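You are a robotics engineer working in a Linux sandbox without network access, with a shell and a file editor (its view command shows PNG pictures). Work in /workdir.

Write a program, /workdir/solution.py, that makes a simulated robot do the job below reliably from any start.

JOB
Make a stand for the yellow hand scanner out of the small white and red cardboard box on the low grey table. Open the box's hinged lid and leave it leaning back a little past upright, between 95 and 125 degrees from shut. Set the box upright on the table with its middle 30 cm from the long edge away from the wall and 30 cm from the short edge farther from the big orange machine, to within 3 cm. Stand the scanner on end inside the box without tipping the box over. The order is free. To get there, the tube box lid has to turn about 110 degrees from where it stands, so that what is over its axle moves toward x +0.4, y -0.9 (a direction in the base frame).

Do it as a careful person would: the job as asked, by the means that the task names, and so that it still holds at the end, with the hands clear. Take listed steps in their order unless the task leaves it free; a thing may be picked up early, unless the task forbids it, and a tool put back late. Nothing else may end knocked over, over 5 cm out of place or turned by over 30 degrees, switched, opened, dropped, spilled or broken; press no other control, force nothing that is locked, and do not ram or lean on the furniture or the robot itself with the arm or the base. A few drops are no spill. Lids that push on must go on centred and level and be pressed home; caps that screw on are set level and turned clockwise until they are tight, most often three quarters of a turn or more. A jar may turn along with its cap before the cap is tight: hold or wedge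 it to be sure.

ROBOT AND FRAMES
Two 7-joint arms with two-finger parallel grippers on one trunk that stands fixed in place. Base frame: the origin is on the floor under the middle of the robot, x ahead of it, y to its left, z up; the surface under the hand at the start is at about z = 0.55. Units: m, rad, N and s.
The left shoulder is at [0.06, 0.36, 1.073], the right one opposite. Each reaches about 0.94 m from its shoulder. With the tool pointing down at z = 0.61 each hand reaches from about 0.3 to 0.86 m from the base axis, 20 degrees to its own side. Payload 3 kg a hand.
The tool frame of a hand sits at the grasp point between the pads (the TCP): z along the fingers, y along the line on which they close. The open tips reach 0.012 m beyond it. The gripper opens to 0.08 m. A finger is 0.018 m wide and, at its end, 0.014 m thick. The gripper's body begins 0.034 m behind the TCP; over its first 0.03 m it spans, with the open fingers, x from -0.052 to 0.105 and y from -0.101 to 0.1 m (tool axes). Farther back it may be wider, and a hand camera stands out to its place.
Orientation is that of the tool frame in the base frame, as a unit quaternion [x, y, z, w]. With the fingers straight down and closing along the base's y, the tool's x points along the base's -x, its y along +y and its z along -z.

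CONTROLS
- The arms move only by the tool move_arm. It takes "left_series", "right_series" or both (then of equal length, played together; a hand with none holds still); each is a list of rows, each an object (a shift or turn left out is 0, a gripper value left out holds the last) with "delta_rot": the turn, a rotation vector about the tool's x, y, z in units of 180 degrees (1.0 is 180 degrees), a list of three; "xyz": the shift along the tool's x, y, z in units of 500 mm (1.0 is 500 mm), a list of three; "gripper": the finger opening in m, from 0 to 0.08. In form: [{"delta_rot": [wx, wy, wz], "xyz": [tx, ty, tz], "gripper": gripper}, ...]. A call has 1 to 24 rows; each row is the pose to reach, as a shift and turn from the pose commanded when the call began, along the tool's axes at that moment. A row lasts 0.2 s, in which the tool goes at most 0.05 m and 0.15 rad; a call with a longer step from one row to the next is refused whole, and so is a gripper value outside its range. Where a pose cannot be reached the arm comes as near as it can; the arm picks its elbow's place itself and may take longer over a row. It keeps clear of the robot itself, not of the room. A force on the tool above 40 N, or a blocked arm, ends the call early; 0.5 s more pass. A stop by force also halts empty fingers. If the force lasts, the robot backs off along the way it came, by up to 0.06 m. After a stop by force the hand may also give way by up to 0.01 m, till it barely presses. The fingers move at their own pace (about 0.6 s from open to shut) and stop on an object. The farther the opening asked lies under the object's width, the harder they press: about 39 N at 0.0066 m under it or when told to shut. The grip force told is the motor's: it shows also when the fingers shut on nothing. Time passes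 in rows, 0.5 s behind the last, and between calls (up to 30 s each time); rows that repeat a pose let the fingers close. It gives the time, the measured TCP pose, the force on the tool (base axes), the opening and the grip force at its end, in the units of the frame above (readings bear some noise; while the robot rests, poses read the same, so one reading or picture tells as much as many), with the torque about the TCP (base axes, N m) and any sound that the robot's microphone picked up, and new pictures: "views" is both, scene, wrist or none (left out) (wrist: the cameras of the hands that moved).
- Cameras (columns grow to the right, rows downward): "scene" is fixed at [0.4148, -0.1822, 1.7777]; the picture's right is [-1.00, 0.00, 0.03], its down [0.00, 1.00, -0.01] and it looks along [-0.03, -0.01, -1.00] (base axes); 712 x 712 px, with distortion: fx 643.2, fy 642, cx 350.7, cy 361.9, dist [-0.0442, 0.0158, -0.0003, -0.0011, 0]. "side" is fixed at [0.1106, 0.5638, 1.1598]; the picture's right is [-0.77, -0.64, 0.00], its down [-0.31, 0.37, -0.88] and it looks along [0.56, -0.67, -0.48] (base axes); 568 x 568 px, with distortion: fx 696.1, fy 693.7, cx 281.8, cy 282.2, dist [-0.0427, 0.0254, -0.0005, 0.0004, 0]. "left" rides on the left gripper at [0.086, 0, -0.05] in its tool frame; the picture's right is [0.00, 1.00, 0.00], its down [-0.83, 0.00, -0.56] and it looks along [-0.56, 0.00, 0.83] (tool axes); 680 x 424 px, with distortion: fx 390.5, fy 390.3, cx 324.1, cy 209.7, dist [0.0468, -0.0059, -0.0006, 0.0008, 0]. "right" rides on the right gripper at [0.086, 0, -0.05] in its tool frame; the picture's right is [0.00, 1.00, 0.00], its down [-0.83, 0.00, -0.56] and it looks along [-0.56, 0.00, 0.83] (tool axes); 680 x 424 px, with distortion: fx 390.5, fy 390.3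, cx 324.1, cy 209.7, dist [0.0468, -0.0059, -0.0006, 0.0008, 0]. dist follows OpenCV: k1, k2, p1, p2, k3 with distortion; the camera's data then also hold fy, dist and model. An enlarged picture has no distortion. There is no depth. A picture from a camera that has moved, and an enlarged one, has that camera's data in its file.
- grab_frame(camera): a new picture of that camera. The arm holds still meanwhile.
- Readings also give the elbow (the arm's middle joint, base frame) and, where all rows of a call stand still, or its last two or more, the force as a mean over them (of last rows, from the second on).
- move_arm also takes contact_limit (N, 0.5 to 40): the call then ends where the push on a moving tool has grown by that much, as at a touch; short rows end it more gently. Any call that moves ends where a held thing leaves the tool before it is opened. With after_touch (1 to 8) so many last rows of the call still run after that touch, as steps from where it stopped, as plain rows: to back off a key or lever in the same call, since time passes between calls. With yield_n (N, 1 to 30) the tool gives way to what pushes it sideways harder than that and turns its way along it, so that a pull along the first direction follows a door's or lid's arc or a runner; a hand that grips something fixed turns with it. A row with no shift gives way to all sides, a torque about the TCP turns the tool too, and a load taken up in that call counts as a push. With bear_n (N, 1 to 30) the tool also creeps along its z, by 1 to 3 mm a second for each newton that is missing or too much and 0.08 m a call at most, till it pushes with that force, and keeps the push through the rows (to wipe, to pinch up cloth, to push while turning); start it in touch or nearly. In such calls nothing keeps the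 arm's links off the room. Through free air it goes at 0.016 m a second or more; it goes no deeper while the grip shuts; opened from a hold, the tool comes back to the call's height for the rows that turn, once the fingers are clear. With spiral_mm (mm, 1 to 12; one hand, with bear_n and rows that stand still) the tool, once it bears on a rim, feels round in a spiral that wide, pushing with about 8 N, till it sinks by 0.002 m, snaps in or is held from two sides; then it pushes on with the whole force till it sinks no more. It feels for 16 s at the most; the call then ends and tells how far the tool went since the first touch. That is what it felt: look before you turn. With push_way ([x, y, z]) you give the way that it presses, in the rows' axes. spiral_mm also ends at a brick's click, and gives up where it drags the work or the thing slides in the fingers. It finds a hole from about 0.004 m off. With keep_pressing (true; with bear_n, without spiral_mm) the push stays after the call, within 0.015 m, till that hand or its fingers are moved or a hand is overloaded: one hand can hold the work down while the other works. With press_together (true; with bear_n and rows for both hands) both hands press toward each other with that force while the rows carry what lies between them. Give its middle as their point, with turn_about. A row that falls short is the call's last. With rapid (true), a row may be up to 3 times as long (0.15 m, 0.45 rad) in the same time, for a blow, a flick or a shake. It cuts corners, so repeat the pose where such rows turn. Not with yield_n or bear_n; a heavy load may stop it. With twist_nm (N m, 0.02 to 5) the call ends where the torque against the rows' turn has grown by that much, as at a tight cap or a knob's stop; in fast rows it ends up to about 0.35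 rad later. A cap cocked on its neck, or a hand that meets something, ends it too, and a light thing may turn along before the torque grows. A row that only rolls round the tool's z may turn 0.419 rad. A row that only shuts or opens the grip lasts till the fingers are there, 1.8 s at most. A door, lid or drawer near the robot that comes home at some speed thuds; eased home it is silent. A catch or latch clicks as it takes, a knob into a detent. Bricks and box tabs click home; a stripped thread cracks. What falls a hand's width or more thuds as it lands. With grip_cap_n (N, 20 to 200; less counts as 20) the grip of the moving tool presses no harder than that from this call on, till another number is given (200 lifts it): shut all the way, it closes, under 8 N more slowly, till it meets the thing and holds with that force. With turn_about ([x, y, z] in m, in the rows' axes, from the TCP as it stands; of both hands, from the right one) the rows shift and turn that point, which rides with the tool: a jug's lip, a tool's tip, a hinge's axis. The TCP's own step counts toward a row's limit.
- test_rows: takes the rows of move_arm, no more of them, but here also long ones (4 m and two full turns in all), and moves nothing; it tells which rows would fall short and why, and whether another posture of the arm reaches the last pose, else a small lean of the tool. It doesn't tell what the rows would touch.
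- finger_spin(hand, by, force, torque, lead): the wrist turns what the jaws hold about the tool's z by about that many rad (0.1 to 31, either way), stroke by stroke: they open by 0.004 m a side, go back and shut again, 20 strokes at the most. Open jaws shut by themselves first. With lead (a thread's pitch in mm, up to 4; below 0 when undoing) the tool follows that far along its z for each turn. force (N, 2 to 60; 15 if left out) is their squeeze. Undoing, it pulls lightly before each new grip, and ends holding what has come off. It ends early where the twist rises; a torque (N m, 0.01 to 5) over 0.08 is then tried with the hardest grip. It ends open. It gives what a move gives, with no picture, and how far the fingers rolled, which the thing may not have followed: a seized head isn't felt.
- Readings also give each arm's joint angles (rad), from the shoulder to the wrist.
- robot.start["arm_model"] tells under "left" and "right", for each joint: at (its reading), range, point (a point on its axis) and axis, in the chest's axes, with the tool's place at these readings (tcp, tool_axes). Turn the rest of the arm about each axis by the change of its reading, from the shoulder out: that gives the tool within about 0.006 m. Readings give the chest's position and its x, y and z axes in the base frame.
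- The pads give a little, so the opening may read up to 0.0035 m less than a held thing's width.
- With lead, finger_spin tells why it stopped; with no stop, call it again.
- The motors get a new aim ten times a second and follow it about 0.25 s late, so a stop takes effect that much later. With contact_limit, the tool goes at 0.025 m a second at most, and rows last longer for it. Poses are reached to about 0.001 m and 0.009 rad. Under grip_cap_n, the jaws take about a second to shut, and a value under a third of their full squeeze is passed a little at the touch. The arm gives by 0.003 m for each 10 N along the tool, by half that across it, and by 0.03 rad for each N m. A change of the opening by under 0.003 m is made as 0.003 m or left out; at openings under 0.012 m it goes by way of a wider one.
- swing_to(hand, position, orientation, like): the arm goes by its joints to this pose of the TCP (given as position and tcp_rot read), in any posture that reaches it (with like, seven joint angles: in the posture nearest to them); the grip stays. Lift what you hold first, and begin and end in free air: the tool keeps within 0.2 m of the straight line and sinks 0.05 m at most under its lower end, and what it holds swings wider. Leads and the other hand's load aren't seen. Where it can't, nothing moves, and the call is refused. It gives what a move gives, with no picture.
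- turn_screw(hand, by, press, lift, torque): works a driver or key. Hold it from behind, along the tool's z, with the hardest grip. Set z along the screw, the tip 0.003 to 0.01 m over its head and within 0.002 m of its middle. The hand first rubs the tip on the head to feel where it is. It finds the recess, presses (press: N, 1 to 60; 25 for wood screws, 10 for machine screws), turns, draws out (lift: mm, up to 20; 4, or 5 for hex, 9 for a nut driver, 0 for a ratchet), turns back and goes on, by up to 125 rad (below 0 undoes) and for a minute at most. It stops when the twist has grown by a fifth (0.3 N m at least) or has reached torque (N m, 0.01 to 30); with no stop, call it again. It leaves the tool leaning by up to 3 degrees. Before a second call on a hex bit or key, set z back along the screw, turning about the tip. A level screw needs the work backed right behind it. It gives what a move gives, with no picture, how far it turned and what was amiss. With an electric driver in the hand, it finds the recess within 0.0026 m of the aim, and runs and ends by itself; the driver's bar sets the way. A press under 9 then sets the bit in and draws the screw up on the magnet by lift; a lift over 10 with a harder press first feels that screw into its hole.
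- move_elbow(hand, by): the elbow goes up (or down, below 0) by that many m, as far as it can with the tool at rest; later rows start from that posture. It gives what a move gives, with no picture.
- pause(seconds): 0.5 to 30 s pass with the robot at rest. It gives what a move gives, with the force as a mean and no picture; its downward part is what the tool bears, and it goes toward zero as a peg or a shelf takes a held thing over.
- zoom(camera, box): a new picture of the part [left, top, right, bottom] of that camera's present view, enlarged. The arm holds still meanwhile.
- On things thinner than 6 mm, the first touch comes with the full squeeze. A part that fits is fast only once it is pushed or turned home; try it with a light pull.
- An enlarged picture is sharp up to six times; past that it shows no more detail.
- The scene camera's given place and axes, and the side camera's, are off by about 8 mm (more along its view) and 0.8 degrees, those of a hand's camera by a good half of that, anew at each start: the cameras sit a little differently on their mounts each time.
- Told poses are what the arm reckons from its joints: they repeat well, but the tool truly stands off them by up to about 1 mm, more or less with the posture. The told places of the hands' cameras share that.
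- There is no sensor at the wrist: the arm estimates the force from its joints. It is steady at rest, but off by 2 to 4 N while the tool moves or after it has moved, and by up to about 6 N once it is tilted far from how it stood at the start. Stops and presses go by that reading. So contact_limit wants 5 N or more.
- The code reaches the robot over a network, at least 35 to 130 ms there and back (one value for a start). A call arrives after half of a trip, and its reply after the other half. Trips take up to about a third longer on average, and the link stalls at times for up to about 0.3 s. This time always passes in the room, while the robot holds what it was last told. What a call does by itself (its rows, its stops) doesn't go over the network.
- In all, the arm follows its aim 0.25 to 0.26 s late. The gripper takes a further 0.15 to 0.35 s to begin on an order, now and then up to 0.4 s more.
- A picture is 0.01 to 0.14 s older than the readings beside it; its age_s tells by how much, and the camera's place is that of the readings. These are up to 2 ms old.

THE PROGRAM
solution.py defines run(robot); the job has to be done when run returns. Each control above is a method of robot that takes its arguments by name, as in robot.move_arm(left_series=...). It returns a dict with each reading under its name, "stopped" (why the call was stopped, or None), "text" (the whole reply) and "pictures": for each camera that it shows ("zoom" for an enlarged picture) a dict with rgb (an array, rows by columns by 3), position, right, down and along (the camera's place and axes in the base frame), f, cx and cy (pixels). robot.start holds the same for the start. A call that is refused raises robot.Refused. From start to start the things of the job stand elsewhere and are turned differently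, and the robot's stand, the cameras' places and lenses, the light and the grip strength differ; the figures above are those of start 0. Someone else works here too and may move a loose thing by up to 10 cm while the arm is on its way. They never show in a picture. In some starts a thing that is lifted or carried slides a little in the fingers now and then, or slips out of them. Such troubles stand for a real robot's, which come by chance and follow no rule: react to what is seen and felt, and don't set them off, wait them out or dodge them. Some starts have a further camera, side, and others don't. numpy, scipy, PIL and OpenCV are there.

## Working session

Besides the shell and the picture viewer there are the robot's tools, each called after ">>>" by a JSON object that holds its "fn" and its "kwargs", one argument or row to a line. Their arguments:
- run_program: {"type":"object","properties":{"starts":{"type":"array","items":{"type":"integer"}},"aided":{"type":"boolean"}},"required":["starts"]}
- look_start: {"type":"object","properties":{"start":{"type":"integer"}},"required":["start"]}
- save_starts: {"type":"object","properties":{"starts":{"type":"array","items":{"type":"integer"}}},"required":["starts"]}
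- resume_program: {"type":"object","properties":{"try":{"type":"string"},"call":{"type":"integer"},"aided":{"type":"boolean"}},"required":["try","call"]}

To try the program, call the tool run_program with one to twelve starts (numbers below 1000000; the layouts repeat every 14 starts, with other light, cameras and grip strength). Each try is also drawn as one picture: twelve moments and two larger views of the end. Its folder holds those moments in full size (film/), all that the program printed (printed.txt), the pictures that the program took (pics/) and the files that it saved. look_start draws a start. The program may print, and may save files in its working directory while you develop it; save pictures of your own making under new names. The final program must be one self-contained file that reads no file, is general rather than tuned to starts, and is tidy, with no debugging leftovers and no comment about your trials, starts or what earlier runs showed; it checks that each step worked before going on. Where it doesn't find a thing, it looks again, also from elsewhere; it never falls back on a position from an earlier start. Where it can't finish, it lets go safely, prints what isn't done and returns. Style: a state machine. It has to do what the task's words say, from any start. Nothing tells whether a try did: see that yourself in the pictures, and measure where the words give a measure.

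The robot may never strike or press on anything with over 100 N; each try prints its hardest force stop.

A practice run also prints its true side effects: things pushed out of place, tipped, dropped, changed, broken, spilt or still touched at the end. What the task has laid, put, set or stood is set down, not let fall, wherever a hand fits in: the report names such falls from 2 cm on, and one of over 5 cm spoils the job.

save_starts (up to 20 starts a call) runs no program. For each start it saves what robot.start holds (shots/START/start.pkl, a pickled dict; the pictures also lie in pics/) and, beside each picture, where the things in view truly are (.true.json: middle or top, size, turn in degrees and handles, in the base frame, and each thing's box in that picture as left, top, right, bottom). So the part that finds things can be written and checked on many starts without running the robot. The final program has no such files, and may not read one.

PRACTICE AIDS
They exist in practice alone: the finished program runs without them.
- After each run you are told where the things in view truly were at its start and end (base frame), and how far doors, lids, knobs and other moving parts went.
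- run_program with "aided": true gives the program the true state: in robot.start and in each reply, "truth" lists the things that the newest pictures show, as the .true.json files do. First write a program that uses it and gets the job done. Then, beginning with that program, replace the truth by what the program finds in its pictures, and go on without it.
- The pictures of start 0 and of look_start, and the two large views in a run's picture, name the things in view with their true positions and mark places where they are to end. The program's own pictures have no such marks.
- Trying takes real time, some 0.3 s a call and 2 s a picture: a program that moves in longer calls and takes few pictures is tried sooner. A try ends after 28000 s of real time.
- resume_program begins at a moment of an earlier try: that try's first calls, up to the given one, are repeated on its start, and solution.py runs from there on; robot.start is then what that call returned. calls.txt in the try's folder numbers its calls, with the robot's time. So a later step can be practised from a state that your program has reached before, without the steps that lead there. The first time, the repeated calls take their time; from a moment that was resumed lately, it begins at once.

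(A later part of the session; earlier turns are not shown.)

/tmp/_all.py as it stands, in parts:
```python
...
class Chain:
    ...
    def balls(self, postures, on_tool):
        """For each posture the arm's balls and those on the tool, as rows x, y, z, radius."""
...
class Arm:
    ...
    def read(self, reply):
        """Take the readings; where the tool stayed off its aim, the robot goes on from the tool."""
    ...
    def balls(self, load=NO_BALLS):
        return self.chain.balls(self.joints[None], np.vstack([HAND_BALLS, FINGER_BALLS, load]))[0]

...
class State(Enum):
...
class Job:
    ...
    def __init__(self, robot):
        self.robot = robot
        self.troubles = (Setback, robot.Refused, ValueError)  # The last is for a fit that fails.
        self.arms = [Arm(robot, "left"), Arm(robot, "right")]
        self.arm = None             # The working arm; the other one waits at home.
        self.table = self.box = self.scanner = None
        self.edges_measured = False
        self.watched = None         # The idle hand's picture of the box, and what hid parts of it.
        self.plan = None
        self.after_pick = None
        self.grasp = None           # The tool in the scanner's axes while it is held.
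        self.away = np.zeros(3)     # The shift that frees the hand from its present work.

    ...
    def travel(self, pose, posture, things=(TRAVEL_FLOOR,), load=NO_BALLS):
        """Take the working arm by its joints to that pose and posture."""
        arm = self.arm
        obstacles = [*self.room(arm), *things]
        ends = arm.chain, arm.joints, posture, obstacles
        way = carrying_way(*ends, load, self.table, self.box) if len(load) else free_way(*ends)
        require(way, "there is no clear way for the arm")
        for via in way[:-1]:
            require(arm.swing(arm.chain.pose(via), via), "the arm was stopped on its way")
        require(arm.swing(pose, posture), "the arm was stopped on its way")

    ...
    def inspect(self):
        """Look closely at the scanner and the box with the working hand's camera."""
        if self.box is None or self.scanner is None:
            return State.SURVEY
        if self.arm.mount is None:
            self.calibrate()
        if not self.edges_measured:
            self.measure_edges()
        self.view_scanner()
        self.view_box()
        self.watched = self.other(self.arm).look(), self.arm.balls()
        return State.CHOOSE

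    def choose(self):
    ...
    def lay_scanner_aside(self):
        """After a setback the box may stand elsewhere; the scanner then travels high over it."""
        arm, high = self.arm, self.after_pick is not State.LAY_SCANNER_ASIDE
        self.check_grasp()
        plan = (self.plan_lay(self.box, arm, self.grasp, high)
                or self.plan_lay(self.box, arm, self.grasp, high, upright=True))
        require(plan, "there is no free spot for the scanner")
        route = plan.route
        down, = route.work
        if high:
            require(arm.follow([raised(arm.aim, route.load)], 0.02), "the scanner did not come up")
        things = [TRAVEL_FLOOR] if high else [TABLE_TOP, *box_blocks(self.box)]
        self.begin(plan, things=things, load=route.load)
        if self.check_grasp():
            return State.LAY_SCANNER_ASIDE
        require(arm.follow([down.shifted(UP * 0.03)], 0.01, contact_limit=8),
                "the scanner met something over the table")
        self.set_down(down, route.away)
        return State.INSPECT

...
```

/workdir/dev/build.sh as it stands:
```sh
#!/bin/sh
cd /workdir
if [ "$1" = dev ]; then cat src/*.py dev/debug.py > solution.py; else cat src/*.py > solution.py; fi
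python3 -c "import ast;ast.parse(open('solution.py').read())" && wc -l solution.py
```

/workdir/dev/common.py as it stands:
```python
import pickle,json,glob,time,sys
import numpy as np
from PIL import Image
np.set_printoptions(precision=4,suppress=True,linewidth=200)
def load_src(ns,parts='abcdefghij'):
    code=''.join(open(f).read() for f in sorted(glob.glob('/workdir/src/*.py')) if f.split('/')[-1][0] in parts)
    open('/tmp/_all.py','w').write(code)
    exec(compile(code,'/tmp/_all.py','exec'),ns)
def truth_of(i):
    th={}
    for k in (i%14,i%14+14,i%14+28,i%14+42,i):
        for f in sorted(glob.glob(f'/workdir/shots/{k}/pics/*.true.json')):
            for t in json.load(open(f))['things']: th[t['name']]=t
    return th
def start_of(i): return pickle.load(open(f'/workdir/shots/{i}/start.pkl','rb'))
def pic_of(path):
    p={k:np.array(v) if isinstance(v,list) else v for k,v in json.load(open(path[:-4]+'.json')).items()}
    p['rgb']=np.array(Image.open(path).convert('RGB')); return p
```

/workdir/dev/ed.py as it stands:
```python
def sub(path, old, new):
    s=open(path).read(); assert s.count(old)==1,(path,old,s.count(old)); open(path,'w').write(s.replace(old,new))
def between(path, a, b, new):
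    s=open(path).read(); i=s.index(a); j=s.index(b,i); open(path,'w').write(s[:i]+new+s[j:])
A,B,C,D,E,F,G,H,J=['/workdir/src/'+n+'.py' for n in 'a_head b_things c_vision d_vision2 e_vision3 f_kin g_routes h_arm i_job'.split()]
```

```bash
cd /workdir && python3 - <<'EOF'
import sys; sys.path.insert(0,'dev')
from ed import *
sub(J,"arm, high = self.arm, self.after_pick is not State.LAY_SCANNER_ASIDE","arm, high = self.arm, self.in_doubt")
sub(J,"                self.after_pick = None\n                return State.LAY","                return State.LAY")
sub(J,"        self.plan = None\n        self.after_pick = None\n","        self.in_doubt = False       # Has there been a setback since that picture?\n        self.plan = None\n        self.after_pick = None\n")
sub(J,"self.arm.balls()\n        return State.CHOOSE","self.arm.balls()\n        self.in_doubt = False\n        return State.CHOOSE")
sub(J,"        arm = self.arm\n        if arm is None:\n","        arm, self.in_doubt = self.arm, True\n        if arm is None:\n")
s=open('dev/common.py').read()
if 'SRC' not in s:
    open('dev/common.py','w').write(s.replace("import pickle,json","import os,pickle,json").replace("glob.glob('/workdir/src/*.py')","glob.glob(os.environ.get('SRC','/workdir/src')+'/*.py')"))
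EOF
export OMP_NUM_THREADS=1
( timeout 560 python3 dev/t_sim.py drop 'range(60)' > /tmp/new_drop.txt ) & ( SRC=/workdir/dev/src_v2 timeout 560 python3 dev/t_sim.py drop 'range(60)' > /tmp/old_drop.txt ); wait
for f in old_drop new_drop; do echo $f $(wc -l < /tmp/$f.txt) stuck $(grep -c "STUCK\|LOOP" /tmp/$f.txt) lay $(grep -c LAY /tmp/$f.txt) move $(grep -c MOVE /tmp/$f.txt); grep "STUCK\|LOOP" /tmp/$f.txt; done
```

```text
old_drop 60 stuck 0 lay 17 move 9
new_drop 60 stuck 0 lay 17 move 9
```

```bash
cd /workdir && export OMP_NUM_THREADS=1
( timeout 560 python3 dev/t_sim.py shift 'range(56)' > /tmp/new_shift.txt ) & ( SRC=/workdir/dev/src_v2 timeout 560 python3 dev/t_sim.py shift 'range(56)' > /tmp/old_shift.txt ); wait
for f in old_shift new_shift; do echo $f $(wc -l < /tmp/$f.txt) stuck $(grep -c "STUCK\|LOOP" /tmp/$f.txt) lay $(grep -c LAY /tmp/$f.txt) move $(grep -c MOVE /tmp/$f.txt); grep "STUCK\|LOOP" /tmp/$f.txt; done; diff dev/src_v2 src -r
```

```text
old_shift 56 stuck 0 lay 7 move 1
new_shift 56 stuck 0 lay 7 move 1
diff -r dev/src_v2/a_head.py src/a_head.py
22c22
< from itertools import product
---
> from itertools import islice, product
26c26
< from scipy.optimize import least_squares
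---
> from scipy.optimize import least_squares, minimize
diff -r dev/src_v2/f_kin.py src/f_kin.py
232,233c232,235
< def joint_way(chain, start, end, obstacles, load, table):
<     """Postures that lead clear of the obstacles from start to end, or None.
---
> def between(way, count):
>     """That many postures spread along the way, from its first to its last."""
>     marks = np.linspace(0, len(way) - 1, count)
>     return np.column_stack([np.interp(marks, np.arange(len(way)), joint) for joint in way.T])
235c237,267
<     A load keeps over the table if it can, in case it slips out of the fingers.
---
> 
> def is_clear(chain, way, obstacles, load):
>     """Does the way keep 2 cm from each obstacle, or as far as its ends do?"""
>     balls = chain.balls(between(way, 49), np.vstack([HAND_BALLS, FINGER_BALLS, load]))
>     room = np.array([clearance(balls, [obstacle]).min(1) for obstacle in obstacles])
>     return np.all(room.min(1) > np.minimum(room[:, [0, -1]].min(1), 0.02) - 0.004)
> 
> 
> def clear_ways(chain, start, end, obstacles, load=NO_BALLS):
>     """Clear ways by the joints, each over one posture in between; the more direct ones first."""
>     for spread in np.linspace(0, 0.7, 200):
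>         via = np.clip((start + end) / 2 + spread * chain.random.normal(size=7),
>                       chain.low + 0.1, chain.high - 0.1)
>         way = np.array([start, via, end])
>         if is_clear(chain, way, obstacles, load):
>             yield way
> 
> 
> def free_way(chain, start, end, obstacles):
>     """The postures that take the empty hand to the end, or None."""
>     way = next(clear_ways(chain, start, end, obstacles), None)
>     if way is None:
>         return None
>     return [posture for a, b in zip(way, way[1:])
>             for posture in np.linspace(a, b, int(np.abs(b - a).max() / 0.8) + 2)[1:]]
> 
> 
> def carrying_way(chain, start, end, obstacles, load, table, box):
>     """The postures that take the load to the end in short, slow steps, or None.
> 
>     In case it slips out of the fingers, it keeps low, off the table's edges and beside the box.
236a269,274
>     direct = np.array([start, end])
>     weights = np.array([600, 600, 600, 600, 100, 100, 100])  # The first joints move it farthest.
>     length = np.sqrt(weights @ (end - start) ** 2)
>     if length < 9 and is_clear(chain, direct, obstacles, load):
>         return [end]
>     steps = 2 + int(length / 6)
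237a276,277
>     blend = between(np.eye(steps + 1), 3 * steps + 1)
>     nudges = 1e-4 * np.vstack([np.zeros(7), np.eye(7)])
239c279
<     def measures(postures):
---
>     def harm(postures):
241,242c281,286
<         over = inland(table, balls[:, -len(load):, :3]).min() if len(load) else 1.0
<         return np.array([clearance(balls, [obstacle]).min() for obstacle in obstacles]), over
---
>         middle = balls[:, -len(load):, :3].mean(1)
>         beside = np.linalg.norm((middle - box.foot.p)[:, :2], axis=1)
>         return (np.sum((np.maximum(0.04 - clearance(balls, obstacles), 0) / 0.005) ** 2, axis=1)
>                 + (np.maximum(0.15 - inland(table, middle), 0) / 0.03) ** 2
>                 + (np.maximum(0.13 - beside, 0) / 0.02) ** 2
>                 + ((middle[:, 2] - TABLE_Z) / 0.05) ** 2)
244,255c288,304
<     least_room, least_over = measures(np.array([start, end]))
<     spreads = np.linspace(0, 0.7, 200)[:, None]
<     vias = np.clip((start + end) / 2 + spreads * chain.random.normal(size=(200, 7)),
<                    chain.low + 0.1, chain.high - 0.1)
<     best, best_over = None, -np.inf
<     for via in vias:
<         room, over = measures(np.vstack([np.linspace(start, via, 15), np.linspace(via, end, 15)]))
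<         if over > best_over and np.all(room > np.minimum(least_room, 0.02) - 0.004):
<             best, best_over = via, over
<             if over > min(least_over, 0.06) - 0.01:
<                 break
<     if best is None:
---
>     def whole(vias):
>         return np.vstack([start, vias.reshape(-1, 7), end])
> 
>     def cost_and_slope(vias):
>         way = whole(vias)
>         harms = harm(((blend @ way)[:, None] + nudges).reshape(-1, 7)).reshape(-1, 8)
>         slope = blend.T @ (harms[:, 1:] - harms[:, :1]) / 1e-4
>         return (harms[:, 0].sum() + np.sum(weights * np.diff(way, axis=0) ** 2),
>                 (slope[1:-1] - 2 * weights * np.diff(way, 2, axis=0)).ravel())
> 
>     limits = list(zip(chain.low + 0.1, chain.high - 0.1)) * (steps - 1)
>     guesses = [between(way, steps + 1)[1:-1].ravel()
>                for way in (direct, *islice(clear_ways(chain, start, end, obstacles, load), 2))]
>     bent = [minimize(cost_and_slope, guess, jac=True, bounds=limits, options={"maxfun": 100}).x
>             for guess in guesses]
>     clear = [vias for vias in bent + guesses if is_clear(chain, whole(vias), obstacles, load)]
>     if not clear:
257,258c306
<     return [posture for a, b in ((start, best), (best, end))
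<             for posture in np.linspace(a, b, int(np.abs(b - a).max() / 0.8) + 2)[1:]]
---
>     return list(whole(min(clear, key=lambda vias: cost_and_slope(vias)[0]))[1:])
diff -r dev/src_v2/g_routes.py src/g_routes.py
103c103
<     return Route([over.shifted(heading(side) * 0.07)], [over, down],
---
>     return Route([over.shifted(heading(side) * (0.095 - forward))], [over, down],
107,108c107,108
< def lay_route(grasp, place, side, pitch):
<     """Put the scanner on the table from above."""
---
> def lay_route(grasp, high, place, side, pitch):
>     """Put the scanner on the table, from just over it or from high above."""
111c111,112
<     return Route([raised(down, load)], [down], -0.03 * down.R[:, 2], load)
---
>     over = raised(down, load) if high else down.shifted(UP * 0.04)
>     return Route([over], [down], -0.03 * down.R[:, 2], load)
diff -r dev/src_v2/i_job.py src/i_job.py
46a47
>         self.in_doubt = False       # Has there been a setback since that picture?
93c94,95
<         way = joint_way(arm.chain, arm.joints, posture, obstacles, load, self.table)
---
>         ends = arm.chain, arm.joints, posture, obstacles
>         way = carrying_way(*ends, load, self.table, self.box) if len(load) else free_way(*ends)
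327c329
<     def plan_lay(self, box, arm, grasp, upright=False):
---
>     def plan_lay(self, box, arm, grasp, high=False, upright=False):
336c338
<         return self.best_plan([arm], partial(lay_route, grasp), options, box_blocks(box))
---
>         return self.best_plan([arm], partial(lay_route, grasp, high), options, box_blocks(box))
429a432
>         self.in_doubt = False
535c538,539
<         arm = self.arm
---
>         """After a setback the box may stand elsewhere; the scanner then travels high over it."""
>         arm, high = self.arm, self.in_doubt
537,538c541,542
<         plan = (self.plan_lay(self.box, arm, self.grasp)
<                 or self.plan_lay(self.box, arm, self.grasp, upright=True))
---
>         plan = (self.plan_lay(self.box, arm, self.grasp, high)
>                 or self.plan_lay(self.box, arm, self.grasp, high, upright=True))
542,543c546,549
<         require(arm.follow([raised(arm.aim, route.load)], 0.02), "the scanner did not come up")
<         self.begin(plan, load=route.load)
---
>         if high:
>             require(arm.follow([raised(arm.aim, route.load)], 0.02), "the scanner did not come up")
>         things = [TRAVEL_FLOOR] if high else [TABLE_TOP, *box_blocks(self.box)]
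>         self.begin(plan, things=things, load=route.load)
559c565
<         arm = self.arm
---
>         arm, self.in_doubt = self.arm, True
```

```bash
cd /workdir && sh dev/build.sh dev
```

```text
1821 solution.py
```

>>> {"fn": "run_program", "kwargs": {
  "starts": [76,75,79,83,73,62],
  "aided": true
}}

```text
start 76: the program ran to its end; ended at 286 s after 183 calls; force stops 0; side effects: none; picture: runs/030_start76/film.png
truly, at the start (base frame, m): tube box lid middle [0.609, -0.228, 0.646], turned to -0.0 degrees (shut 0.0, open 150.0); tube box middle [0.609, -0.227, 0.597], turned -16.0 degrees; low table top [0.6, -0.18, 0.55], turned -180.0 degrees; hand scanner middle [0.418, 0.028, 0.568], turned -105.0 degrees; banded blank bundle middle [0.781, -0.439, 1.03], turned -88.0 degrees; banded blank bundle middle [0.789, -0.437, 0.966], turned -87.0 degrees; banded blank bundle middle [0.789, -0.463, 0.902], turned -94.0 degrees; banded blank bundle middle [0.785, -0.433, 1.094], turned -87.0 degrees; banded blank bundle middle [0.788, -0.457, 0.838], turned -92.0 degrees; banded blank bundle middle [0.78, -0.467, 0.774], turned -90.0 degrees; scanner button middle [0.417, 0.023, 0.582], slid to -0.0 (shut 0.0, open 0.003); banded blank bundle middle [0.42, -0.405, 0.587], turned -102.0 degrees; banded blank bundle middle [0.79, -0.458, 0.71], turned -90.0 degrees; banded blank bundle middle [0.779, -0.46, 0.646], turned -93.0 degrees
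truly, at the end (base frame, m): tube box lid middle [0.625, 0.02, 0.697], turned to 109.9 degrees (shut 0.0, open 150.0); tube box middle [0.599, -0.049, 0.597], turned -20.0 degrees; low table top [0.6, -0.18, 0.55], turned -180.0 degrees; hand scanner middle [0.598, -0.05, 0.632], turned -109.0 degrees; tubebox top [0.599, -0.049, 0.553], turned -20.0 degrees; banded blank bundle middle [0.781, -0.439, 1.03], turned -88.0 degrees; tube filler air valve middle [0.28, -0.865, 0.934], turned to 90.0 degrees (shut 0.0, open 90.0); banded blank bundle middle [0.789, -0.437, 0.966], turned -87.0 degrees; banded blank bundle middle [0.785, -0.433, 1.094], turned -87.0 degrees; banded blank bundle middle [0.789, -0.463, 0.902], turned -94.0 degrees; banded blank bundle middle [0.4, -0.825, 0.745], turned -176.0 degrees; banded blank bundle middle [0.788, -0.457, 0.838], turned -92.0 degrees; banded blank bundle middle [0.42, -0.405, 0.587], turned -102.0 degrees; banded blank bundle middle [0.78, -0.467, 0.774], turned -90.0 degrees
truly, parts that move: tube box lid turns from 0 (shut) to 150 (open) degrees: -0 at the start, -0 to 109.9 on the way, 109.9 at the end; scanner button slides from 0 (shut) to 3 (open) mm: -0 at the start, -0 to -0 on the way, -0 at the end; tube filler air valve turns from 0 (shut) to 90 (open) degrees: 90 at the start, 90 to 90 on the way, 90 at the end
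Setback in STAND_SCANNER: the arm was stopped on its way
Setback in STAND_SCANNER: the arm was stopped on its way
Setback in PICK_SCANNER: the scanner slid in the fingers
Done: the scanner stands in the open box, and the box is at its place.

start 75: the program ran to its end; ended at 356 s after 228 calls; force stops 0; side effects: none; picture: runs/030_start75/film.png
truly, at the start (base frame, m): tube box lid middle [0.577, -0.217, 0.646], turned to -0.0 degrees (shut 0.0, open 150.0); tube box middle [0.579, -0.216, 0.597], turned -75.0 degrees; low table top [0.65, -0.23, 0.55], turned 180.0 degrees; hand scanner middle [0.475, 0.123, 0.568], turned 72.0 degrees; banded blank bundle middle [0.839, -0.488, 0.966], turned -87.0 degrees; banded blank bundle middle [0.831, -0.49, 1.03], turned -88.0 degrees; banded blank bundle middle [0.838, -0.513, 0.902], turned -94.0 degrees; banded blank bundle middle [0.834, -0.483, 1.094], turned -87.0 degrees; banded blank bundle middle [0.838, -0.508, 0.838], turned -92.0 degrees; banded blank bundle middle [0.83, -0.517, 0.774], turned -90.0 degrees; scanner button middle [0.477, 0.128, 0.582], slid to -0.0 (shut 0.0, open 0.003); banded blank bundle middle [0.84, -0.508, 0.71], turned -90.0 degrees; banded blank bundle middle [0.47, -0.455, 0.587], turned -102.0 degrees; banded blank bundle middle [0.829, -0.511, 0.646], turned -93.0 degrees
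truly, at the end (base frame, m): tube box lid middle [0.688, -0.03, 0.695], turned to 115.3 degrees (shut 0.0, open 150.0); tube box middle [0.653, -0.1, 0.597], turned -26.0 degrees; low table top [0.65, -0.23, 0.55], turned 180.0 degrees; hand scanner middle [0.649, -0.111, 0.632], turned -117.0 degrees; tubebox top [0.653, -0.1, 0.553], turned -26.0 degrees; banded blank bundle middle [0.47, -0.455, 0.587], turned -102.0 degrees; tube filler air valve middle [0.33, -0.916, 0.934], turned to 90.0 degrees (shut 0.0, open 90.0); banded blank bundle middle [0.831, -0.49, 1.03], turned -88.0 degrees; banded blank bundle middle [0.839, -0.488, 0.966], turned -87.0 degrees; banded blank bundle middle [0.834, -0.483, 1.094], turned -87.0 degrees
truly, parts that move: tube box lid turns from 0 (shut) to 150 (open) degrees: -0 at the start, -0 to 115.3 on the way, 115.3 at the end; scanner button slides from 0 (shut) to 3 (open) mm: -0 at the start, -0 to -0 on the way, -0 at the end; tube filler air valve turns from 0 (shut) to 90 (open) degrees: 90 at the start, 90 to 90 on the way, 90 at the end
Setback in STAND_SCANNER: the arm was stopped on its way
Done: the scanner stands in the open box, and the box is at its place.

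start 79: the program ran to its end; ended at 185 s after 121 calls; force stops 0; side effects: none; picture: runs/030_start79/film.png
truly, at the start (base frame, m): tube box lid middle [0.427, -0.17, 0.646], turned to -0.0 degrees (shut 0.0, open 150.0); tube box middle [0.427, -0.169, 0.597], turned -8.0 degrees; low table top [0.6, -0.23, 0.55], turned -180.0 degrees; hand scanner middle [0.362, 0.041, 0.568], turned 7.0 degrees; banded blank bundle middle [0.42, -0.455, 0.587], turned -102.0 degrees; banded blank bundle middle [0.789, -0.487, 0.966], turned -87.0 degrees; banded blank bundle middle [0.781, -0.489, 1.03], turned -88.0 degrees; banded blank bundle middle [0.789, -0.513, 0.902], turned -94.0 degrees; banded blank bundle middle [0.788, -0.507, 0.838], turned -92.0 degrees; banded blank bundle middle [0.78, -0.517, 0.774], turned -90.0 degrees; banded blank bundle middle [0.785, -0.483, 1.094], turned -87.0 degrees; banded blank bundle middle [0.79, -0.508, 0.71], turned -90.0 degrees
truly, at the end (base frame, m): tube box lid middle [0.626, -0.035, 0.698], turned to 107.3 degrees (shut 0.0, open 150.0); tube box middle [0.597, -0.1, 0.597], turned -24.0 degrees; low table top [0.6, -0.23, 0.55], turned -180.0 degrees; hand scanner middle [0.593, -0.109, 0.632], turned 66.0 degrees; tubebox top [0.597, -0.1, 0.553], turned -24.0 degrees; banded blank bundle middle [0.781, -0.489, 1.03], turned -88.0 degrees; banded blank bundle middle [0.789, -0.487, 0.966], turned -87.0 degrees; banded blank bundle middle [0.785, -0.483, 1.094], turned -87.0 degrees; banded blank bundle middle [0.789, -0.513, 0.902], turned -94.0 degrees; banded blank bundle middle [0.42, -0.455, 0.587], turned -102.0 degrees; banded blank bundle middle [0.788, -0.507, 0.838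], turned -92.0 degrees; banded blank bundle middle [0.78, -0.517, 0.774], turned -90.0 degrees
truly, parts that move: tube box lid turns from 0 (shut) to 150 (open) degrees: -0 at the start, -0 to 107.3 on the way, 107.3 at the end; scanner button slides from 0 (shut) to 3 (open) mm: -0 at the start, -0 to -0 on the way, -0 at the end
Done: the scanner stands in the open box, and the box is at its place.

start 83: the program ran to its end; ended at 171 s after 107 calls; force stops 0; side effects: none; picture: runs/030_start83/film.png
truly, at the start (base frame, m): tube box lid middle [0.626, -0.066, 0.646], turned to -0.0 degrees (shut 0.0, open 150.0); tube box middle [0.626, -0.065, 0.597], turned 18.0 degrees; low table top [0.55, -0.28, 0.55], turned -180.0 degrees; hand scanner middle [0.409, 0.002, 0.568], turned -26.0 degrees; banded blank bundle middle [0.739, -0.537, 0.966], turned -87.0 degrees; banded blank bundle middle [0.731, -0.539, 1.03], turned -88.0 degrees; banded blank bundle middle [0.735, -0.533, 1.094], turned -87.0 degrees; banded blank bundle middle [0.739, -0.563, 0.902], turned -94.0 degrees; banded blank bundle middle [0.738, -0.557, 0.838], turned -92.0 degrees; banded blank bundle middle [0.73, -0.567, 0.774], turned -90.0 degrees; banded blank bundle middle [0.74, -0.558, 0.71], turned -90.0 degrees; scanner button middle [0.413, 0.0, 0.582], slid to -0.0 (shut 0.0, open 0.003)
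truly, at the end (base frame, m): tube box lid middle [0.586, -0.084, 0.697], turned to 109.5 degrees (shut 0.0, open 150.0); tube box middle [0.553, -0.15, 0.597], turned -27.0 degrees; low table top [0.55, -0.28, 0.55], turned -180.0 degrees; hand scanner middle [0.547, -0.162, 0.632], turned -117.0 degrees; tubebox top [0.553, -0.15, 0.553], turned -27.0 degrees; banded blank bundle middle [0.731, -0.539, 1.03], turned -88.0 degrees; banded blank bundle middle [0.739, -0.537, 0.966], turned -87.0 degrees; banded blank bundle middle [0.735, -0.533, 1.094], turned -87.0 degrees; banded blank bundle middle [0.739, -0.563, 0.902], turned -94.0 degrees; banded blank bundle middle [0.738, -0.557, 0.838], turned -92.0 degrees; banded blank bundle middle [0.73, -0.567, 0.774], turned -90.0 degrees; banded blank bundle middle [0.37, -0.505, 0.587], turned -102.0 degrees
truly, parts that move: tube box lid turns from 0 (shut) to 150 (open) degrees: -0 at the start, -0 to 109.5 on the way, 109.5 at the end; scanner button slides from 0 (shut) to 3 (open) mm: -0 at the start, -0 to -0 on the way, -0 at the end
Done: the scanner stands in the open box, and the box is at its place.

start 73: the program ran to its end; ended at 227 s after 147 calls; force stops 0; side effects: none; picture: runs/030_start73/film.png
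truly, at the start (base frame, m): tube box lid middle [0.592, 0.063, 0.646], turned to -0.0 degrees (shut 0.0, open 150.0); tube box middle [0.593, 0.062, 0.597], turned -119.0 degrees; low table top [0.6, -0.23, 0.55], turned -180.0 degrees; hand scanner middle [0.348, -0.114, 0.568], turned 112.0 degrees; banded blank bundle middle [0.789, -0.487, 0.966], turned -87.0 degrees; banded blank bundle middle [0.781, -0.489, 1.03], turned -88.0 degrees; banded blank bundle middle [0.789, -0.513, 0.902], turned -94.0 degrees; banded blank bundle middle [0.785, -0.483, 1.094], turned -87.0 degrees; banded blank bundle middle [0.788, -0.507, 0.838], turned -92.0 degrees; banded blank bundle middle [0.78, -0.517, 0.774], turned -90.0 degrees; scanner button middle [0.346, -0.109, 0.582], slid to -0.0 (shut 0.0, open 0.003); banded blank bundle middle [0.42, -0.455, 0.587], turned -102.0 degrees; banded blank bundle middle [0.79, -0.508, 0.71], turned -90.0 degrees
truly, at the end (base frame, m): tube box lid middle [0.605, -0.028, 0.697], turned to 110.0 degrees (shut 0.0, open 150.0); tube box middle [0.6, -0.102, 0.597], turned -4.0 degrees; low table top [0.6, -0.23, 0.55], turned -180.0 degrees; hand scanner middle [0.595, -0.115, 0.632], turned 148.0 degrees; banded blank bundle middle [0.781, -0.489, 1.03], turned -88.0 degrees; banded blank bundle middle [0.789, -0.487, 0.966], turned -87.0 degrees; banded blank bundle middle [0.785, -0.483, 1.094], turned -87.0 degrees; banded blank bundle middle [0.789, -0.513, 0.902], turned -94.0 degrees; banded blank bundle middle [0.42, -0.455, 0.587], turned -102.0 degrees; banded blank bundle middle [0.788, -0.507, 0.838], turned -92.0 degrees; tube filler air valve middle [0.28, -0.915, 0.934], turned to 90.0 degrees (shut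 0.0, open 90.0); banded blank bundle middle [0.78, -0.517, 0.774], turned -90.0 degrees
truly, parts that move: tube box lid turns from 0 (shut) to 150 (open) degrees: -0 at the start, -0 to 110 on the way, 110 at the end; scanner button slides from 0 (shut) to 3 (open) mm: -0 at the start, -0 to -0 on the way, -0 at the end; tube filler air valve turns from 0 (shut) to 90 (open) degrees: 90 at the start, 90 to 90 on the way, 90 at the end
Setback in STAND_SCANNER: the arm was stopped on its way
Done: the scanner stands in the open box, and the box is at its place.

start 62: the program ran to its end; ended at 451 s after 272 calls; force stops 0; side effects: none; picture: runs/030_start62/film.png
truly, at the start (base frame, m): tube box lid middle [0.609, -0.228, 0.646], turned to -0.0 degrees (shut 0.0, open 150.0); tube box middle [0.609, -0.227, 0.597], turned -16.0 degrees; low table top [0.6, -0.18, 0.55], turned -180.0 degrees; hand scanner middle [0.418, 0.028, 0.568], turned -105.0 degrees; banded blank bundle middle [0.781, -0.439, 1.03], turned -88.0 degrees; banded blank bundle middle [0.789, -0.437, 0.966], turned -87.0 degrees; banded blank bundle middle [0.785, -0.433, 1.094], turned -87.0 degrees; banded blank bundle middle [0.789, -0.463, 0.902], turned -94.0 degrees; banded blank bundle middle [0.788, -0.457, 0.838], turned -92.0 degrees; scanner button middle [0.417, 0.023, 0.582], slid to -0.0 (shut 0.0, open 0.003); banded blank bundle middle [0.78, -0.467, 0.774], turned -90.0 degrees; banded blank bundle middle [0.42, -0.405, 0.587], turned -102.0 degrees; banded blank bundle middle [0.79, -0.458, 0.71], turned -90.0 degrees
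truly, at the end (base frame, m): tube box lid middle [0.617, -0.123, 0.697], turned to 110.3 degrees (shut 0.0, open 150.0); tube box middle [0.6, -0.051, 0.597], turned -167.0 degrees; low table top [0.6, -0.18, 0.55], turned -180.0 degrees; hand scanner middle [0.599, -0.048, 0.632], turned 103.0 degrees; tubebox top [0.6, -0.051, 0.553], turned -167.0 degrees; banded blank bundle middle [0.781, -0.439, 1.03], turned -88.0 degrees; banded blank bundle middle [0.789, -0.437, 0.966], turned -87.0 degrees; banded blank bundle middle [0.785, -0.433, 1.094], turned -87.0 degrees; banded blank bundle middle [0.789, -0.463, 0.902], turned -94.0 degrees; banded blank bundle middle [0.4, -0.825, 0.745], turned -176.0 degrees; banded blank bundle middle [0.788, -0.457, 0.838], turned -92.0 degrees; banded blank bundle middle [0.42, -0.405, 0.587], turned -102.0 degrees; banded blank bundle middle [0.78, -0.467, 0.774], turned -90.0 degrees
truly, parts that move: tube box lid turns from 0 (shut) to 150 (open) degrees: -0 at the start, -0 to 110.3 on the way, 110.3 at the end; scanner button slides from 0 (shut) to 3 (open) mm: -0 at the start, -0 to -0 on the way, -0 at the end; tube filler air valve turns from 0 (shut) to 90 (open) degrees: 90 at the start, 90 to 90 on the way, 90 at the end
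Setback in PICK_SCANNER: the scanner has been moved
Setback in PICK_SCANNER: the scanner slid in the fingers
Setback in STAND_SCANNER: the arm was stopped on its way
Setback in PICK_SCANNER: the scanner did not come up
Setback in PICK_SCANNER: the scanner slid in the fingers
Done: the scanner stands in the open box, and the box is at its place.
```

```bash
cd /workdir && for s in 76 75 73 62; do echo "== $s"; grep -E "STOPPED|raised|thud|swing off|view_scanner ->|choose ->|check_grasp ->|find_grasp" runs/030_start$s/trace.txt | grep -v "changed by as much" | sed -E 's/,q=\[[^]]*\]//; s/Pose\([^)]*\)//g; s/^ +//; s/State\.//; s/TRUE box \[[^]]*\] f=[-0-9]+ tilt [0-9.]+ lid [0-9.a-zA-Z-]+//' | cut -c1-170; done
```

```text
== 76
[3 t=5.6] choose -> INSPECT Plan(0.98,right,['[ 0.6405 -0.0798  0.55  ]', '5.236', '0.000']) (0.7s)
[18 t=32.5] view_scanner -> None   sc [0.418, 0.028, 0.568] yaw -105.0 tilt 0 (2.8s)
[22 t=36.5] choose -> DRAG_BOX Plan(0.24,right,['[ 0.6341 -0.0778  0.55  ]', '2.618', '0.000']) (1.3s)
[32 t=54.3] view_scanner -> None   sc [0.418, 0.028, 0.568] yaw -105.0 tilt 0 (3.0s)
[36 t=58.1] choose -> OPEN_LID Plan(0.26,right,['0.698', 'False']) (0.2s)
[50 t=84.1] view_scanner -> None   sc [0.418, 0.028, 0.568] yaw -105.0 tilt 0 (3.0s)
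[54 t=87.6] choose -> MOVE_BOX Plan(1.14,right,['[ 0.598 -0.048  0.55 ]', '-0.075', '((0.012, -0.05475), 0)', '0.010']) (10.6s)
[69 t=121.8] view_scanner -> None   sc [0.418, 0.028, 0.568] yaw -105.0 tilt 0 (2.7s)
[73 t=124.4] choose -> PICK_SCANNER Plan(0.85,right,['']) (2.0s)
find_grasp held 0.96 dp [ 1.3  0.  -1.6] tilt 22.0>22.5 true dp [ 0.8  1.1 -0.3] true tilt 0
[81 t=138.1] check_grasp -> 0.000 grasp p=[-0.055  0.    -0.001] tilt=22.0 w=0.0359   sc [0.418, 0.028, 0.608] yaw -105.0 tilt 0 (1.0s)
call 82 swing_to STOPPED stopped (right hand): the held thing left the tool; the commanded pose is now the measured one
[82] stand_scanner raised the arm was stopped on its way
[88 t=152.9] view_scanner -> None   sc [0.439, 0.014, 0.568] yaw -90.0 tilt 0 (2.8s)
[92 t=155.4] choose -> PICK_SCANNER Plan(0.79,right,['']) (1.6s)
find_grasp held 0.98 dp [ 1.3 -0.  -2. ] tilt 32.0>32.5 true dp [1.3 0.5 0.1] true tilt 0
[100 t=168.7] check_grasp -> 0.000 grasp p=[-0.055  0.    -0.001] tilt=32.0 w=0.0359   sc [0.438, 0.014, 0.608] yaw -89.0 tilt 0 (1.0s)
call 106 swing_to STOPPED stopped (right hand): the held thing left the tool; the commanded pose is now the measured one
[106] stand_scanner raised the arm was stopped on its way
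[114 t=189.6] view_scanner -> None   sc [0.443, -0.053, 0.568] yaw -91.0 tilt 0 (4.5s)
[118 t=192.2] choose -> PICK_SCANNER Plan(0.85,right,['']) (1.3s)
find_grasp held 0.97 dp [  0.2  -0.  -32.1] tilt 32.0>40.7 true dp [ -0.4   0.9 -29.4] true tilt 8
[126 t=205.3] check_grasp -> 0.040 grasp p=[-0.0593  0.      0.0224] tilt=40.8 w=0.0357   sc [0.443, -0.052, 0.579] yaw -92.0 tilt 8 (1.1s)
[129] pick_scanner raised the scanner slid in the fingers
[133 t=216.1] view_scanner -> None   sc [0.442, -0.054, 0.568] yaw -92.0 tilt 0 (3.0s)
[137 t=218.8] choose -> PICK_SCANNER Plan(0.82,right,['']) (1.5s)
find_grasp held 0.97 dp [ 0.9  0.  -2.2] tilt 32.0>32.8 true dp [ 0.9  0.4 -0.2] true tilt 0
[145 t=231.3] check_grasp -> 0.000 grasp p=[-0.055  0.    -0.001] tilt=32.0 w=0.0359   sc [0.442, -0.054, 0.608] yaw -91.0 tilt 0 (1.3s)
find_grasp held 0.95 dp [ 0.7 -0.  -3. ] tilt 32.0>34.2 true dp [ 0.2  0.8 -0.4] true tilt 90
[157 t=249.3] check_grasp -> 0.000 grasp p=[-0.055  0.    -0.001] tilt=32.0 w=0.0359   sc [0.566, -0.139, 0.747] yaw 102.0 tilt 90 (1.1s)
find_grasp held 0.94 dp [ 0.7  0.  -2.7] tilt 32.0>33.7 true dp [ 0.1  0.8 -0.6] true tilt 90
[160 t=252.0] check_grasp -> 0.000 grasp p=[-0.055  0.    -0.001] tilt=32.0 w=0.0359   sc [0.598, -0.049, 0.747] yaw 103.0 tilt 90 (1.0s)
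[174 t=275.4] view_scanner -> None   sc [0.598, -0.05, 0.632] yaw -109.0 tilt 90 (10.3s)
[178 t=279.1] choose -> CLEAR_HANDS Plan(0.82,right,['']) (0.0s)
== 75
[3 t=6.5] choose -> INSPECT Plan(1.12,right,['0.384', 'False']) (0.3s)
[18 t=29.5] view_scanner -> None   sc [0.475, 0.123, 0.568] yaw 72.0 tilt 0 (1.8s)
[22 t=32.6] choose -> OPEN_LID Plan(0.87,right,['0.384', 'False']) (0.4s)
[40 t=65.0] view_scanner -> None   sc [0.475, 0.123, 0.568] yaw 72.0 tilt 0 (4.8s)
[46 t=70.7] choose -> OPEN_LID Plan(0.38,right,['0.384', 'False']) (0.2s)
[63 t=95.3] view_scanner -> None   sc [0.475, 0.123, 0.568] yaw 72.0 tilt 0 (5.7s)
[69 t=101.0] choose -> MOVE_BOX Plan(1.33,right,['[ 0.652 -0.1    0.55 ]', '1.197', '((0.05275, 0), 1.5707963267948966)', '0.010']) (10.7s)
[87 t=141.1] view_scanner -> None   sc [0.475, 0.123, 0.568] yaw 72.0 tilt 0 (4.9s)
[91 t=144.2] choose -> PICK_SCANNER Plan(0.92,right,['']) (2.0s)
find_grasp held 0.98 dp [-0.2  0.  -1.7] tilt 32.0>30.0 true dp [-1.4 -0.8  0.2] true tilt 0
[101 t=160.4] check_grasp -> 0.000 grasp p=[-0.055  0.    -0.001] tilt=32.0 w=0.0359   sc [0.476, 0.122, 0.609] yaw 73.0 tilt 0 (1.6s)
call 104 swing_to STOPPED stopped (right hand): the held thing left the tool; the commanded pose is now the measured one
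[104] stand_scanner raised the arm was stopped on its way
[110 t=177.3] view_scanner -> None   sc [0.51, -0.028, 0.568] yaw 89.0 tilt 0 (2.9s)
[114 t=180.2] choose -> MOVE_BOX Plan(0.28,right,['[ 0.7688 -0.1963  0.55  ]', '0.000', '((0.012, -0.05475), 0)', '0.010']) (1.4s)
[131 t=210.7] view_scanner -> None   sc [0.51, -0.028, 0.568] yaw 89.0 tilt 0 (4.7s)
[135 t=213.9] choose -> PICK_SCANNER Plan(0.58,right,['']) (1.2s)
find_grasp held 0.97 dp [-0.6 -0.  -0.4] tilt 22.0>23.4 true dp [-1.3 -0.2  0.4] true tilt 0
[145 t=230.3] check_grasp -> 0.000 grasp p=[-0.055  0.    -0.001] tilt=22.0 w=0.0359   sc [0.51, -0.028, 0.608] yaw 89.0 tilt 0 (1.0s)
find_grasp held 0.97 dp [-0.3 -0.  -0.2] tilt 22.0>21.5 true dp [-1.3 -0.2  0.4] true tilt 0
[146 t=230.3] check_grasp -> 0.000 grasp p=[-0.055  0.    -0.001] tilt=22.0 w=0.0359   sc [0.51, -0.028, 0.608] yaw 89.0 tilt 0 (1.6s)
find_grasp held 0.97 dp [-0.2 -0.  -0.7] tilt 22.0>23.2 true dp [-1.2  0.4 -0. ] true tilt 0
[150 t=235.0] check_grasp -> 0.000 grasp p=[-0.055  0.    -0.001] tilt=22.0 w=0.0359   sc [0.434, 0.065, 0.608] yaw 140.0 tilt 0 (1.0s)
[157 t=246.7] view_scanner -> None   sc [0.434, 0.065, 0.568] yaw 140.0 tilt 0 (2.8s)
[161 t=250.4] choose -> MOVE_BOX Plan(1.10,right,['[ 0.652 -0.1    0.55 ]', '-0.372', '((0.012, -0.05475), 0)', '0.010']) (7.2s)
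[177 t=285.2] view_scanner -> None   sc [0.434, 0.065, 0.568] yaw 140.0 tilt 0 (2.8s)
[181 t=287.7] choose -> PICK_SCANNER Plan(0.77,right,['']) (1.6s)
find_grasp held 0.97 dp [ 0.7 -0.  -1.1] tilt 22.0>24.0 true dp [-0.4  0.3 -0.3] true tilt 0
[189 t=301.3] check_grasp -> 0.000 grasp p=[-0.055  0.    -0.001] tilt=22.0 w=0.0359   sc [0.434, 0.065, 0.608] yaw 140.0 tilt 0 (1.0s)
find_grasp held 0.92 dp [-0.1 -0.  -1.9] tilt 22.0>24.8 true dp [0.7 0.5 0.1] true tilt 90
[202 t=319.3] check_grasp -> 0.000 grasp p=[-0.055  0.    -0.001] tilt=22.0 w=0.0359   sc [0.612, -0.188, 0.747] yaw 142.0 tilt 90 (1.1s)
find_grasp held 0.94 dp [ 0.6 -0.  -2.8] tilt 22.0>23.5 true dp [0.9 0.9 0.2] true tilt 90
[205 t=321.7] check_grasp -> 0.000 grasp p=[-0.055  0.    -0.001] tilt=22.0 w=0.0359   sc [0.649, -0.111, 0.747] yaw 144.0 tilt 90 (1.1s)
[219 t=344.6] view_scanner -> None   sc [0.649, -0.111, 0.632] yaw -117.0 tilt 90 (10.4s)
[223 t=348.2] choose -> CLEAR_HANDS Plan(0.77,right,['']) (0.0s)
== 73
[3 t=5.6] choose -> INSPECT Plan(0.65,right,['0.698', 'False']) (0.6s)
[18 t=31.3] view_scanner -> None   sc [0.348, -0.114, 0.568] yaw 112.0 tilt 0 (2.5s)
[22 t=35.1] choose -> OPEN_LID Plan(0.34,right,['0.698', 'False']) (0.4s)
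[37 t=63.2] view_scanner -> None   sc [0.348, -0.114, 0.568] yaw 112.0 tilt 0 (4.1s)
[41 t=66.7] choose -> MOVE_BOX Plan(1.48,right,['[ 0.6   -0.102  0.55 ]', '2.012', '((0.012, 0.05475), 0)', '0.010']) (8.7s)
[57 t=106.1] view_scanner -> None   sc [0.348, -0.114, 0.568] yaw 112.0 tilt 0 (4.6s)
[61 t=109.5] choose -> PICK_SCANNER Plan(0.82,right,['']) (1.4s)
find_grasp held 0.98 dp [ 0.2  0.  -1. ] tilt 32.0>32.8 true dp [ 0.4  0.5 -0.7] true tilt 0
[69 t=122.7] check_grasp -> 0.000 grasp p=[-0.055  0.    -0.001] tilt=32.0 w=0.036   sc [0.348, -0.114, 0.607] yaw 112.0 tilt 0 (1.0s)
call 75 swing_to STOPPED stopped (right hand): the held thing left the tool; the commanded pose is now the measured one
[75] stand_scanner raised the arm was stopped on its way
[89 t=150.2] view_scanner -> None   sc [0.391, -0.169, 0.577] yaw -26.0 tilt 90 (11.8s)
[93 t=154.8] choose -> PICK_SCANNER Plan(2.21,right,['']) (1.8s)
find_grasp held 0.98 dp [-1.5 -0.9  0. ] tilt 15.0>14.8 true dp [-0.7  1.  -0. ] true tilt 90
[103 t=169.9] check_grasp -> 0.000 grasp p=[-0.055  0.002 -0.003] tilt=15.0 w=0.0299   sc [0.39, -0.17, 0.616] yaw -26.0 tilt 90 (1.2s)
find_grasp held 0.93 dp [-1.9 -2.6  0. ] tilt 15.0>15.0 true dp [-0.5  0.4 -0.3] true tilt 90
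[115 t=186.8] check_grasp -> 0.000 grasp p=[-0.055  0.002 -0.003] tilt=15.0 w=0.0299   sc [0.568, -0.192, 0.748] yaw 99.0 tilt 90 (1.1s)
find_grasp held 0.92 dp [ 8.8 -3.2 -0. ] tilt 15.0>16.0 true dp [ 0.2 -0.   0.8] true tilt 90
[118 t=189.1] check_grasp -> 0.010 grasp p=[-0.0639  0.0041 -0.003 ] tilt=16.0 w=0.0299   sc [0.595, -0.111, 0.747] yaw 102.0 tilt 90 (1.0s)
find_grasp held 0.93 dp [-0.2  0.2 -0. ] tilt 16.0>15.6 true dp [-9.2  3.2 -0. ] true tilt 90
[123 t=193.0] check_grasp -> 0.000 grasp p=[-0.0639  0.0041 -0.003 ] tilt=16.0 w=0.0299   sc [0.567, -0.194, 0.757] yaw -94.0 tilt 90 (1.0s)
find_grasp held 0.92 dp [-0.1  0.5  0. ] tilt 16.0>16.0 true dp [-8.9  3.5  0.1] true tilt 90
[126 t=195.3] check_grasp -> 0.000 grasp p=[-0.0639  0.0041 -0.003 ] tilt=16.0 w=0.0299   sc [0.595, -0.114, 0.756] yaw -92.0 tilt 90 (1.0s)
[140 t=219.0] view_scanner -> None   sc [0.595, -0.115, 0.632] yaw 148.0 tilt 90 (10.4s)
[144 t=223.1] choose -> CLEAR_HANDS Plan(2.21,right,['']) (0.0s)
== 62
[3 t=6.0] choose -> INSPECT Plan(1.64,right,['0.698', 'False']) (0.3s)
[18 t=40.5] view_scanner -> None   sc [0.418, 0.028, 0.568] yaw -105.0 tilt 0 (2.8s)
[22 t=44.1] choose -> DRAG_BOX Plan(0.24,right,['[ 0.6349 -0.0782  0.55  ]', '2.618', '0.000']) (0.5s)
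[32 t=61.9] view_scanner -> None   sc [0.418, 0.028, 0.568] yaw -105.0 tilt 0 (2.8s)
[36 t=66.1] choose -> OPEN_LID Plan(0.26,right,['0.698', 'False']) (0.2s)
[50 t=94.2] view_scanner -> None   sc [0.418, 0.028, 0.568] yaw -105.0 tilt 0 (3.9s)
[54 t=98.1] choose -> MOVE_BOX Plan(1.15,right,['[ 0.6  -0.05  0.55]', '-0.089', '((0.012, -0.05475), 0)', '0.010']) (9.6s)
[69 t=133.7] view_scanner -> None   sc [0.418, 0.028, 0.568] yaw -105.0 tilt 0 (3.1s)
[73 t=136.7] choose -> PICK_SCANNER Plan(0.85,right,['']) (3.1s)
[77] pick_scanner raised the scanner has been moved
[81 t=151.3] view_scanner -> None   sc [0.391, -0.042, 0.568] yaw -105.0 tilt 0 (3.1s)
[85 t=154.1] choose -> PICK_SCANNER Plan(0.63,right,['']) (1.7s)
find_grasp held 0.96 dp [ -5.6  -0.  -42.9] tilt 32.0>35.0 true dp [ -5.7   0.7 -40.5] true tilt 0
[93 t=169.5] check_grasp -> 0.046 grasp p=[-0.0515  0.      0.0393] tilt=35.0 w=0.0367   sc [0.393, -0.037, 0.568] yaw -104.0 tilt 0 (1.0s)
call 94 move_arm STOPPED stopped in row 1 (right hand): the held thing left the tool; the commanded pose is now the measured one
[96] pick_scanner raised the scanner slid in the fingers
[100 t=179.0] view_scanner -> None   sc [0.393, -0.037, 0.568] yaw -104.0 tilt 0 (3.3s)
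[104 t=181.7] choose -> PICK_SCANNER Plan(0.62,right,['']) (1.5s)
find_grasp held 0.97 dp [ 0.7 -0.  -1.7] tilt 32.0>31.0 true dp [-0.6  0.5 -0.2] true tilt 0
[112 t=196.3] check_grasp -> 0.000 grasp p=[-0.055  0.    -0.001] tilt=32.0 w=0.036   sc [0.394, -0.037, 0.608] yaw -104.0 tilt 0 (1.1s)
call 116 swing_to STOPPED stopped (right hand): the held thing left the tool; the commanded pose is now the measured one
[116] stand_scanner raised the arm was stopped on its way
[124 t=216.8] view_scanner -> None   sc [0.435, -0.018, 0.568] yaw -113.0 tilt 0 (4.5s)
[128 t=219.6] choose -> MOVE_BOX Plan(0.33,right,['[ 0.7493 -0.0495  0.55  ]', '0.000', '((0.012, -0.05475), 0)', '0.010']) (1.8s)
[144 t=251.5] view_scanner -> None   sc [0.435, -0.018, 0.568] yaw -113.0 tilt 0 (3.8s)
[148 t=254.4] choose -> MOVE_BOX Plan(2.21,right,['[ 0.6  -0.05  0.55]', '3.689', '((0.05275, 0), -1.5707963267948966)', '0.010']) (2.3s)
[167 t=298.9] view_scanner -> None   sc [0.435, -0.018, 0.568] yaw -113.0 tilt 0 (6.4s)
[175 t=311.2] choose -> INSPECT Plan(1.26,left,['']) (7.1s)
[191 t=334.2] view_scanner -> None   sc [0.435, -0.018, 0.568] yaw -113.0 tilt 0 (7.4s)
[195 t=336.9] choose -> PICK_SCANNER Plan(0.61,left,['']) (0.8s)
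call 202 move_arm STOPPED stopped in row 5 (left hand): the held thing left the tool; the commanded pose is now the measured one
[202] pick_scanner raised the scanner did not come up
[208 t=358.0] view_scanner -> None   sc [0.436, -0.017, 0.568] yaw -112.0 tilt 0 (4.3s)
[212 t=360.8] choose -> PICK_SCANNER Plan(0.62,left,['']) (0.8s)
find_grasp held 0.98 dp [ -3.6  -0.  -25.7] tilt 45.0>43.0 true dp [ -1.4  -0.9 -24.7] true tilt 0
[220 t=374.9] check_grasp -> 0.028 grasp p=[-0.0505  0.      0.0264] tilt=43.0 w=0.0355   sc [0.435, -0.016, 0.584] yaw -112.0 tilt 0 (1.4s)
[223] pick_scanner raised the scanner slid in the fingers
[227 t=386.0] view_scanner -> None   sc [0.435, -0.017, 0.568] yaw -111.0 tilt 0 (3.9s)
[231 t=388.7] choose -> PICK_SCANNER Plan(0.62,left,['']) (1.2s)
find_grasp held 0.98 dp [-3.9 -0.  -0.6] tilt 45.0>44.0 true dp [-1.  -0.9 -0.3] true tilt 0
[239 t=402.3] check_grasp -> 0.000 grasp p=[-0.055  0.    -0.001] tilt=45.0 w=0.0357   sc [0.435, -0.016, 0.608] yaw -111.0 tilt 0 (1.3s)
find_grasp held 0.97 dp [-2.8 -0.  -0.4] tilt 45.0>45.0 true dp [ 0.1 -0.8  0.8] true tilt 90
[248 t=415.1] check_grasp -> 0.000 grasp p=[-0.055  0.    -0.001] tilt=45.0 w=0.0357   sc [0.577, 0.044, 0.747] yaw 62.0 tilt 90 (1.5s)
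find_grasp held 0.97 dp [-2.6  0.  -1.4] tilt 45.0>46.3 true dp [-0.2 -0.4  0.5] true tilt 90
[251 t=417.9] check_grasp -> 0.000 grasp p=[-0.055  0.    -0.001] tilt=45.0 w=0.0357   sc [0.599, -0.048, 0.748] yaw 64.0 tilt 90 (1.3s)
[265 t=441.9] view_scanner -> None   sc [0.599, -0.048, 0.632] yaw 103.0 tilt 90 (11.1s)
[269 t=446.0] choose -> CLEAR_HANDS Plan(0.62,left,['']) (0.0s)
```

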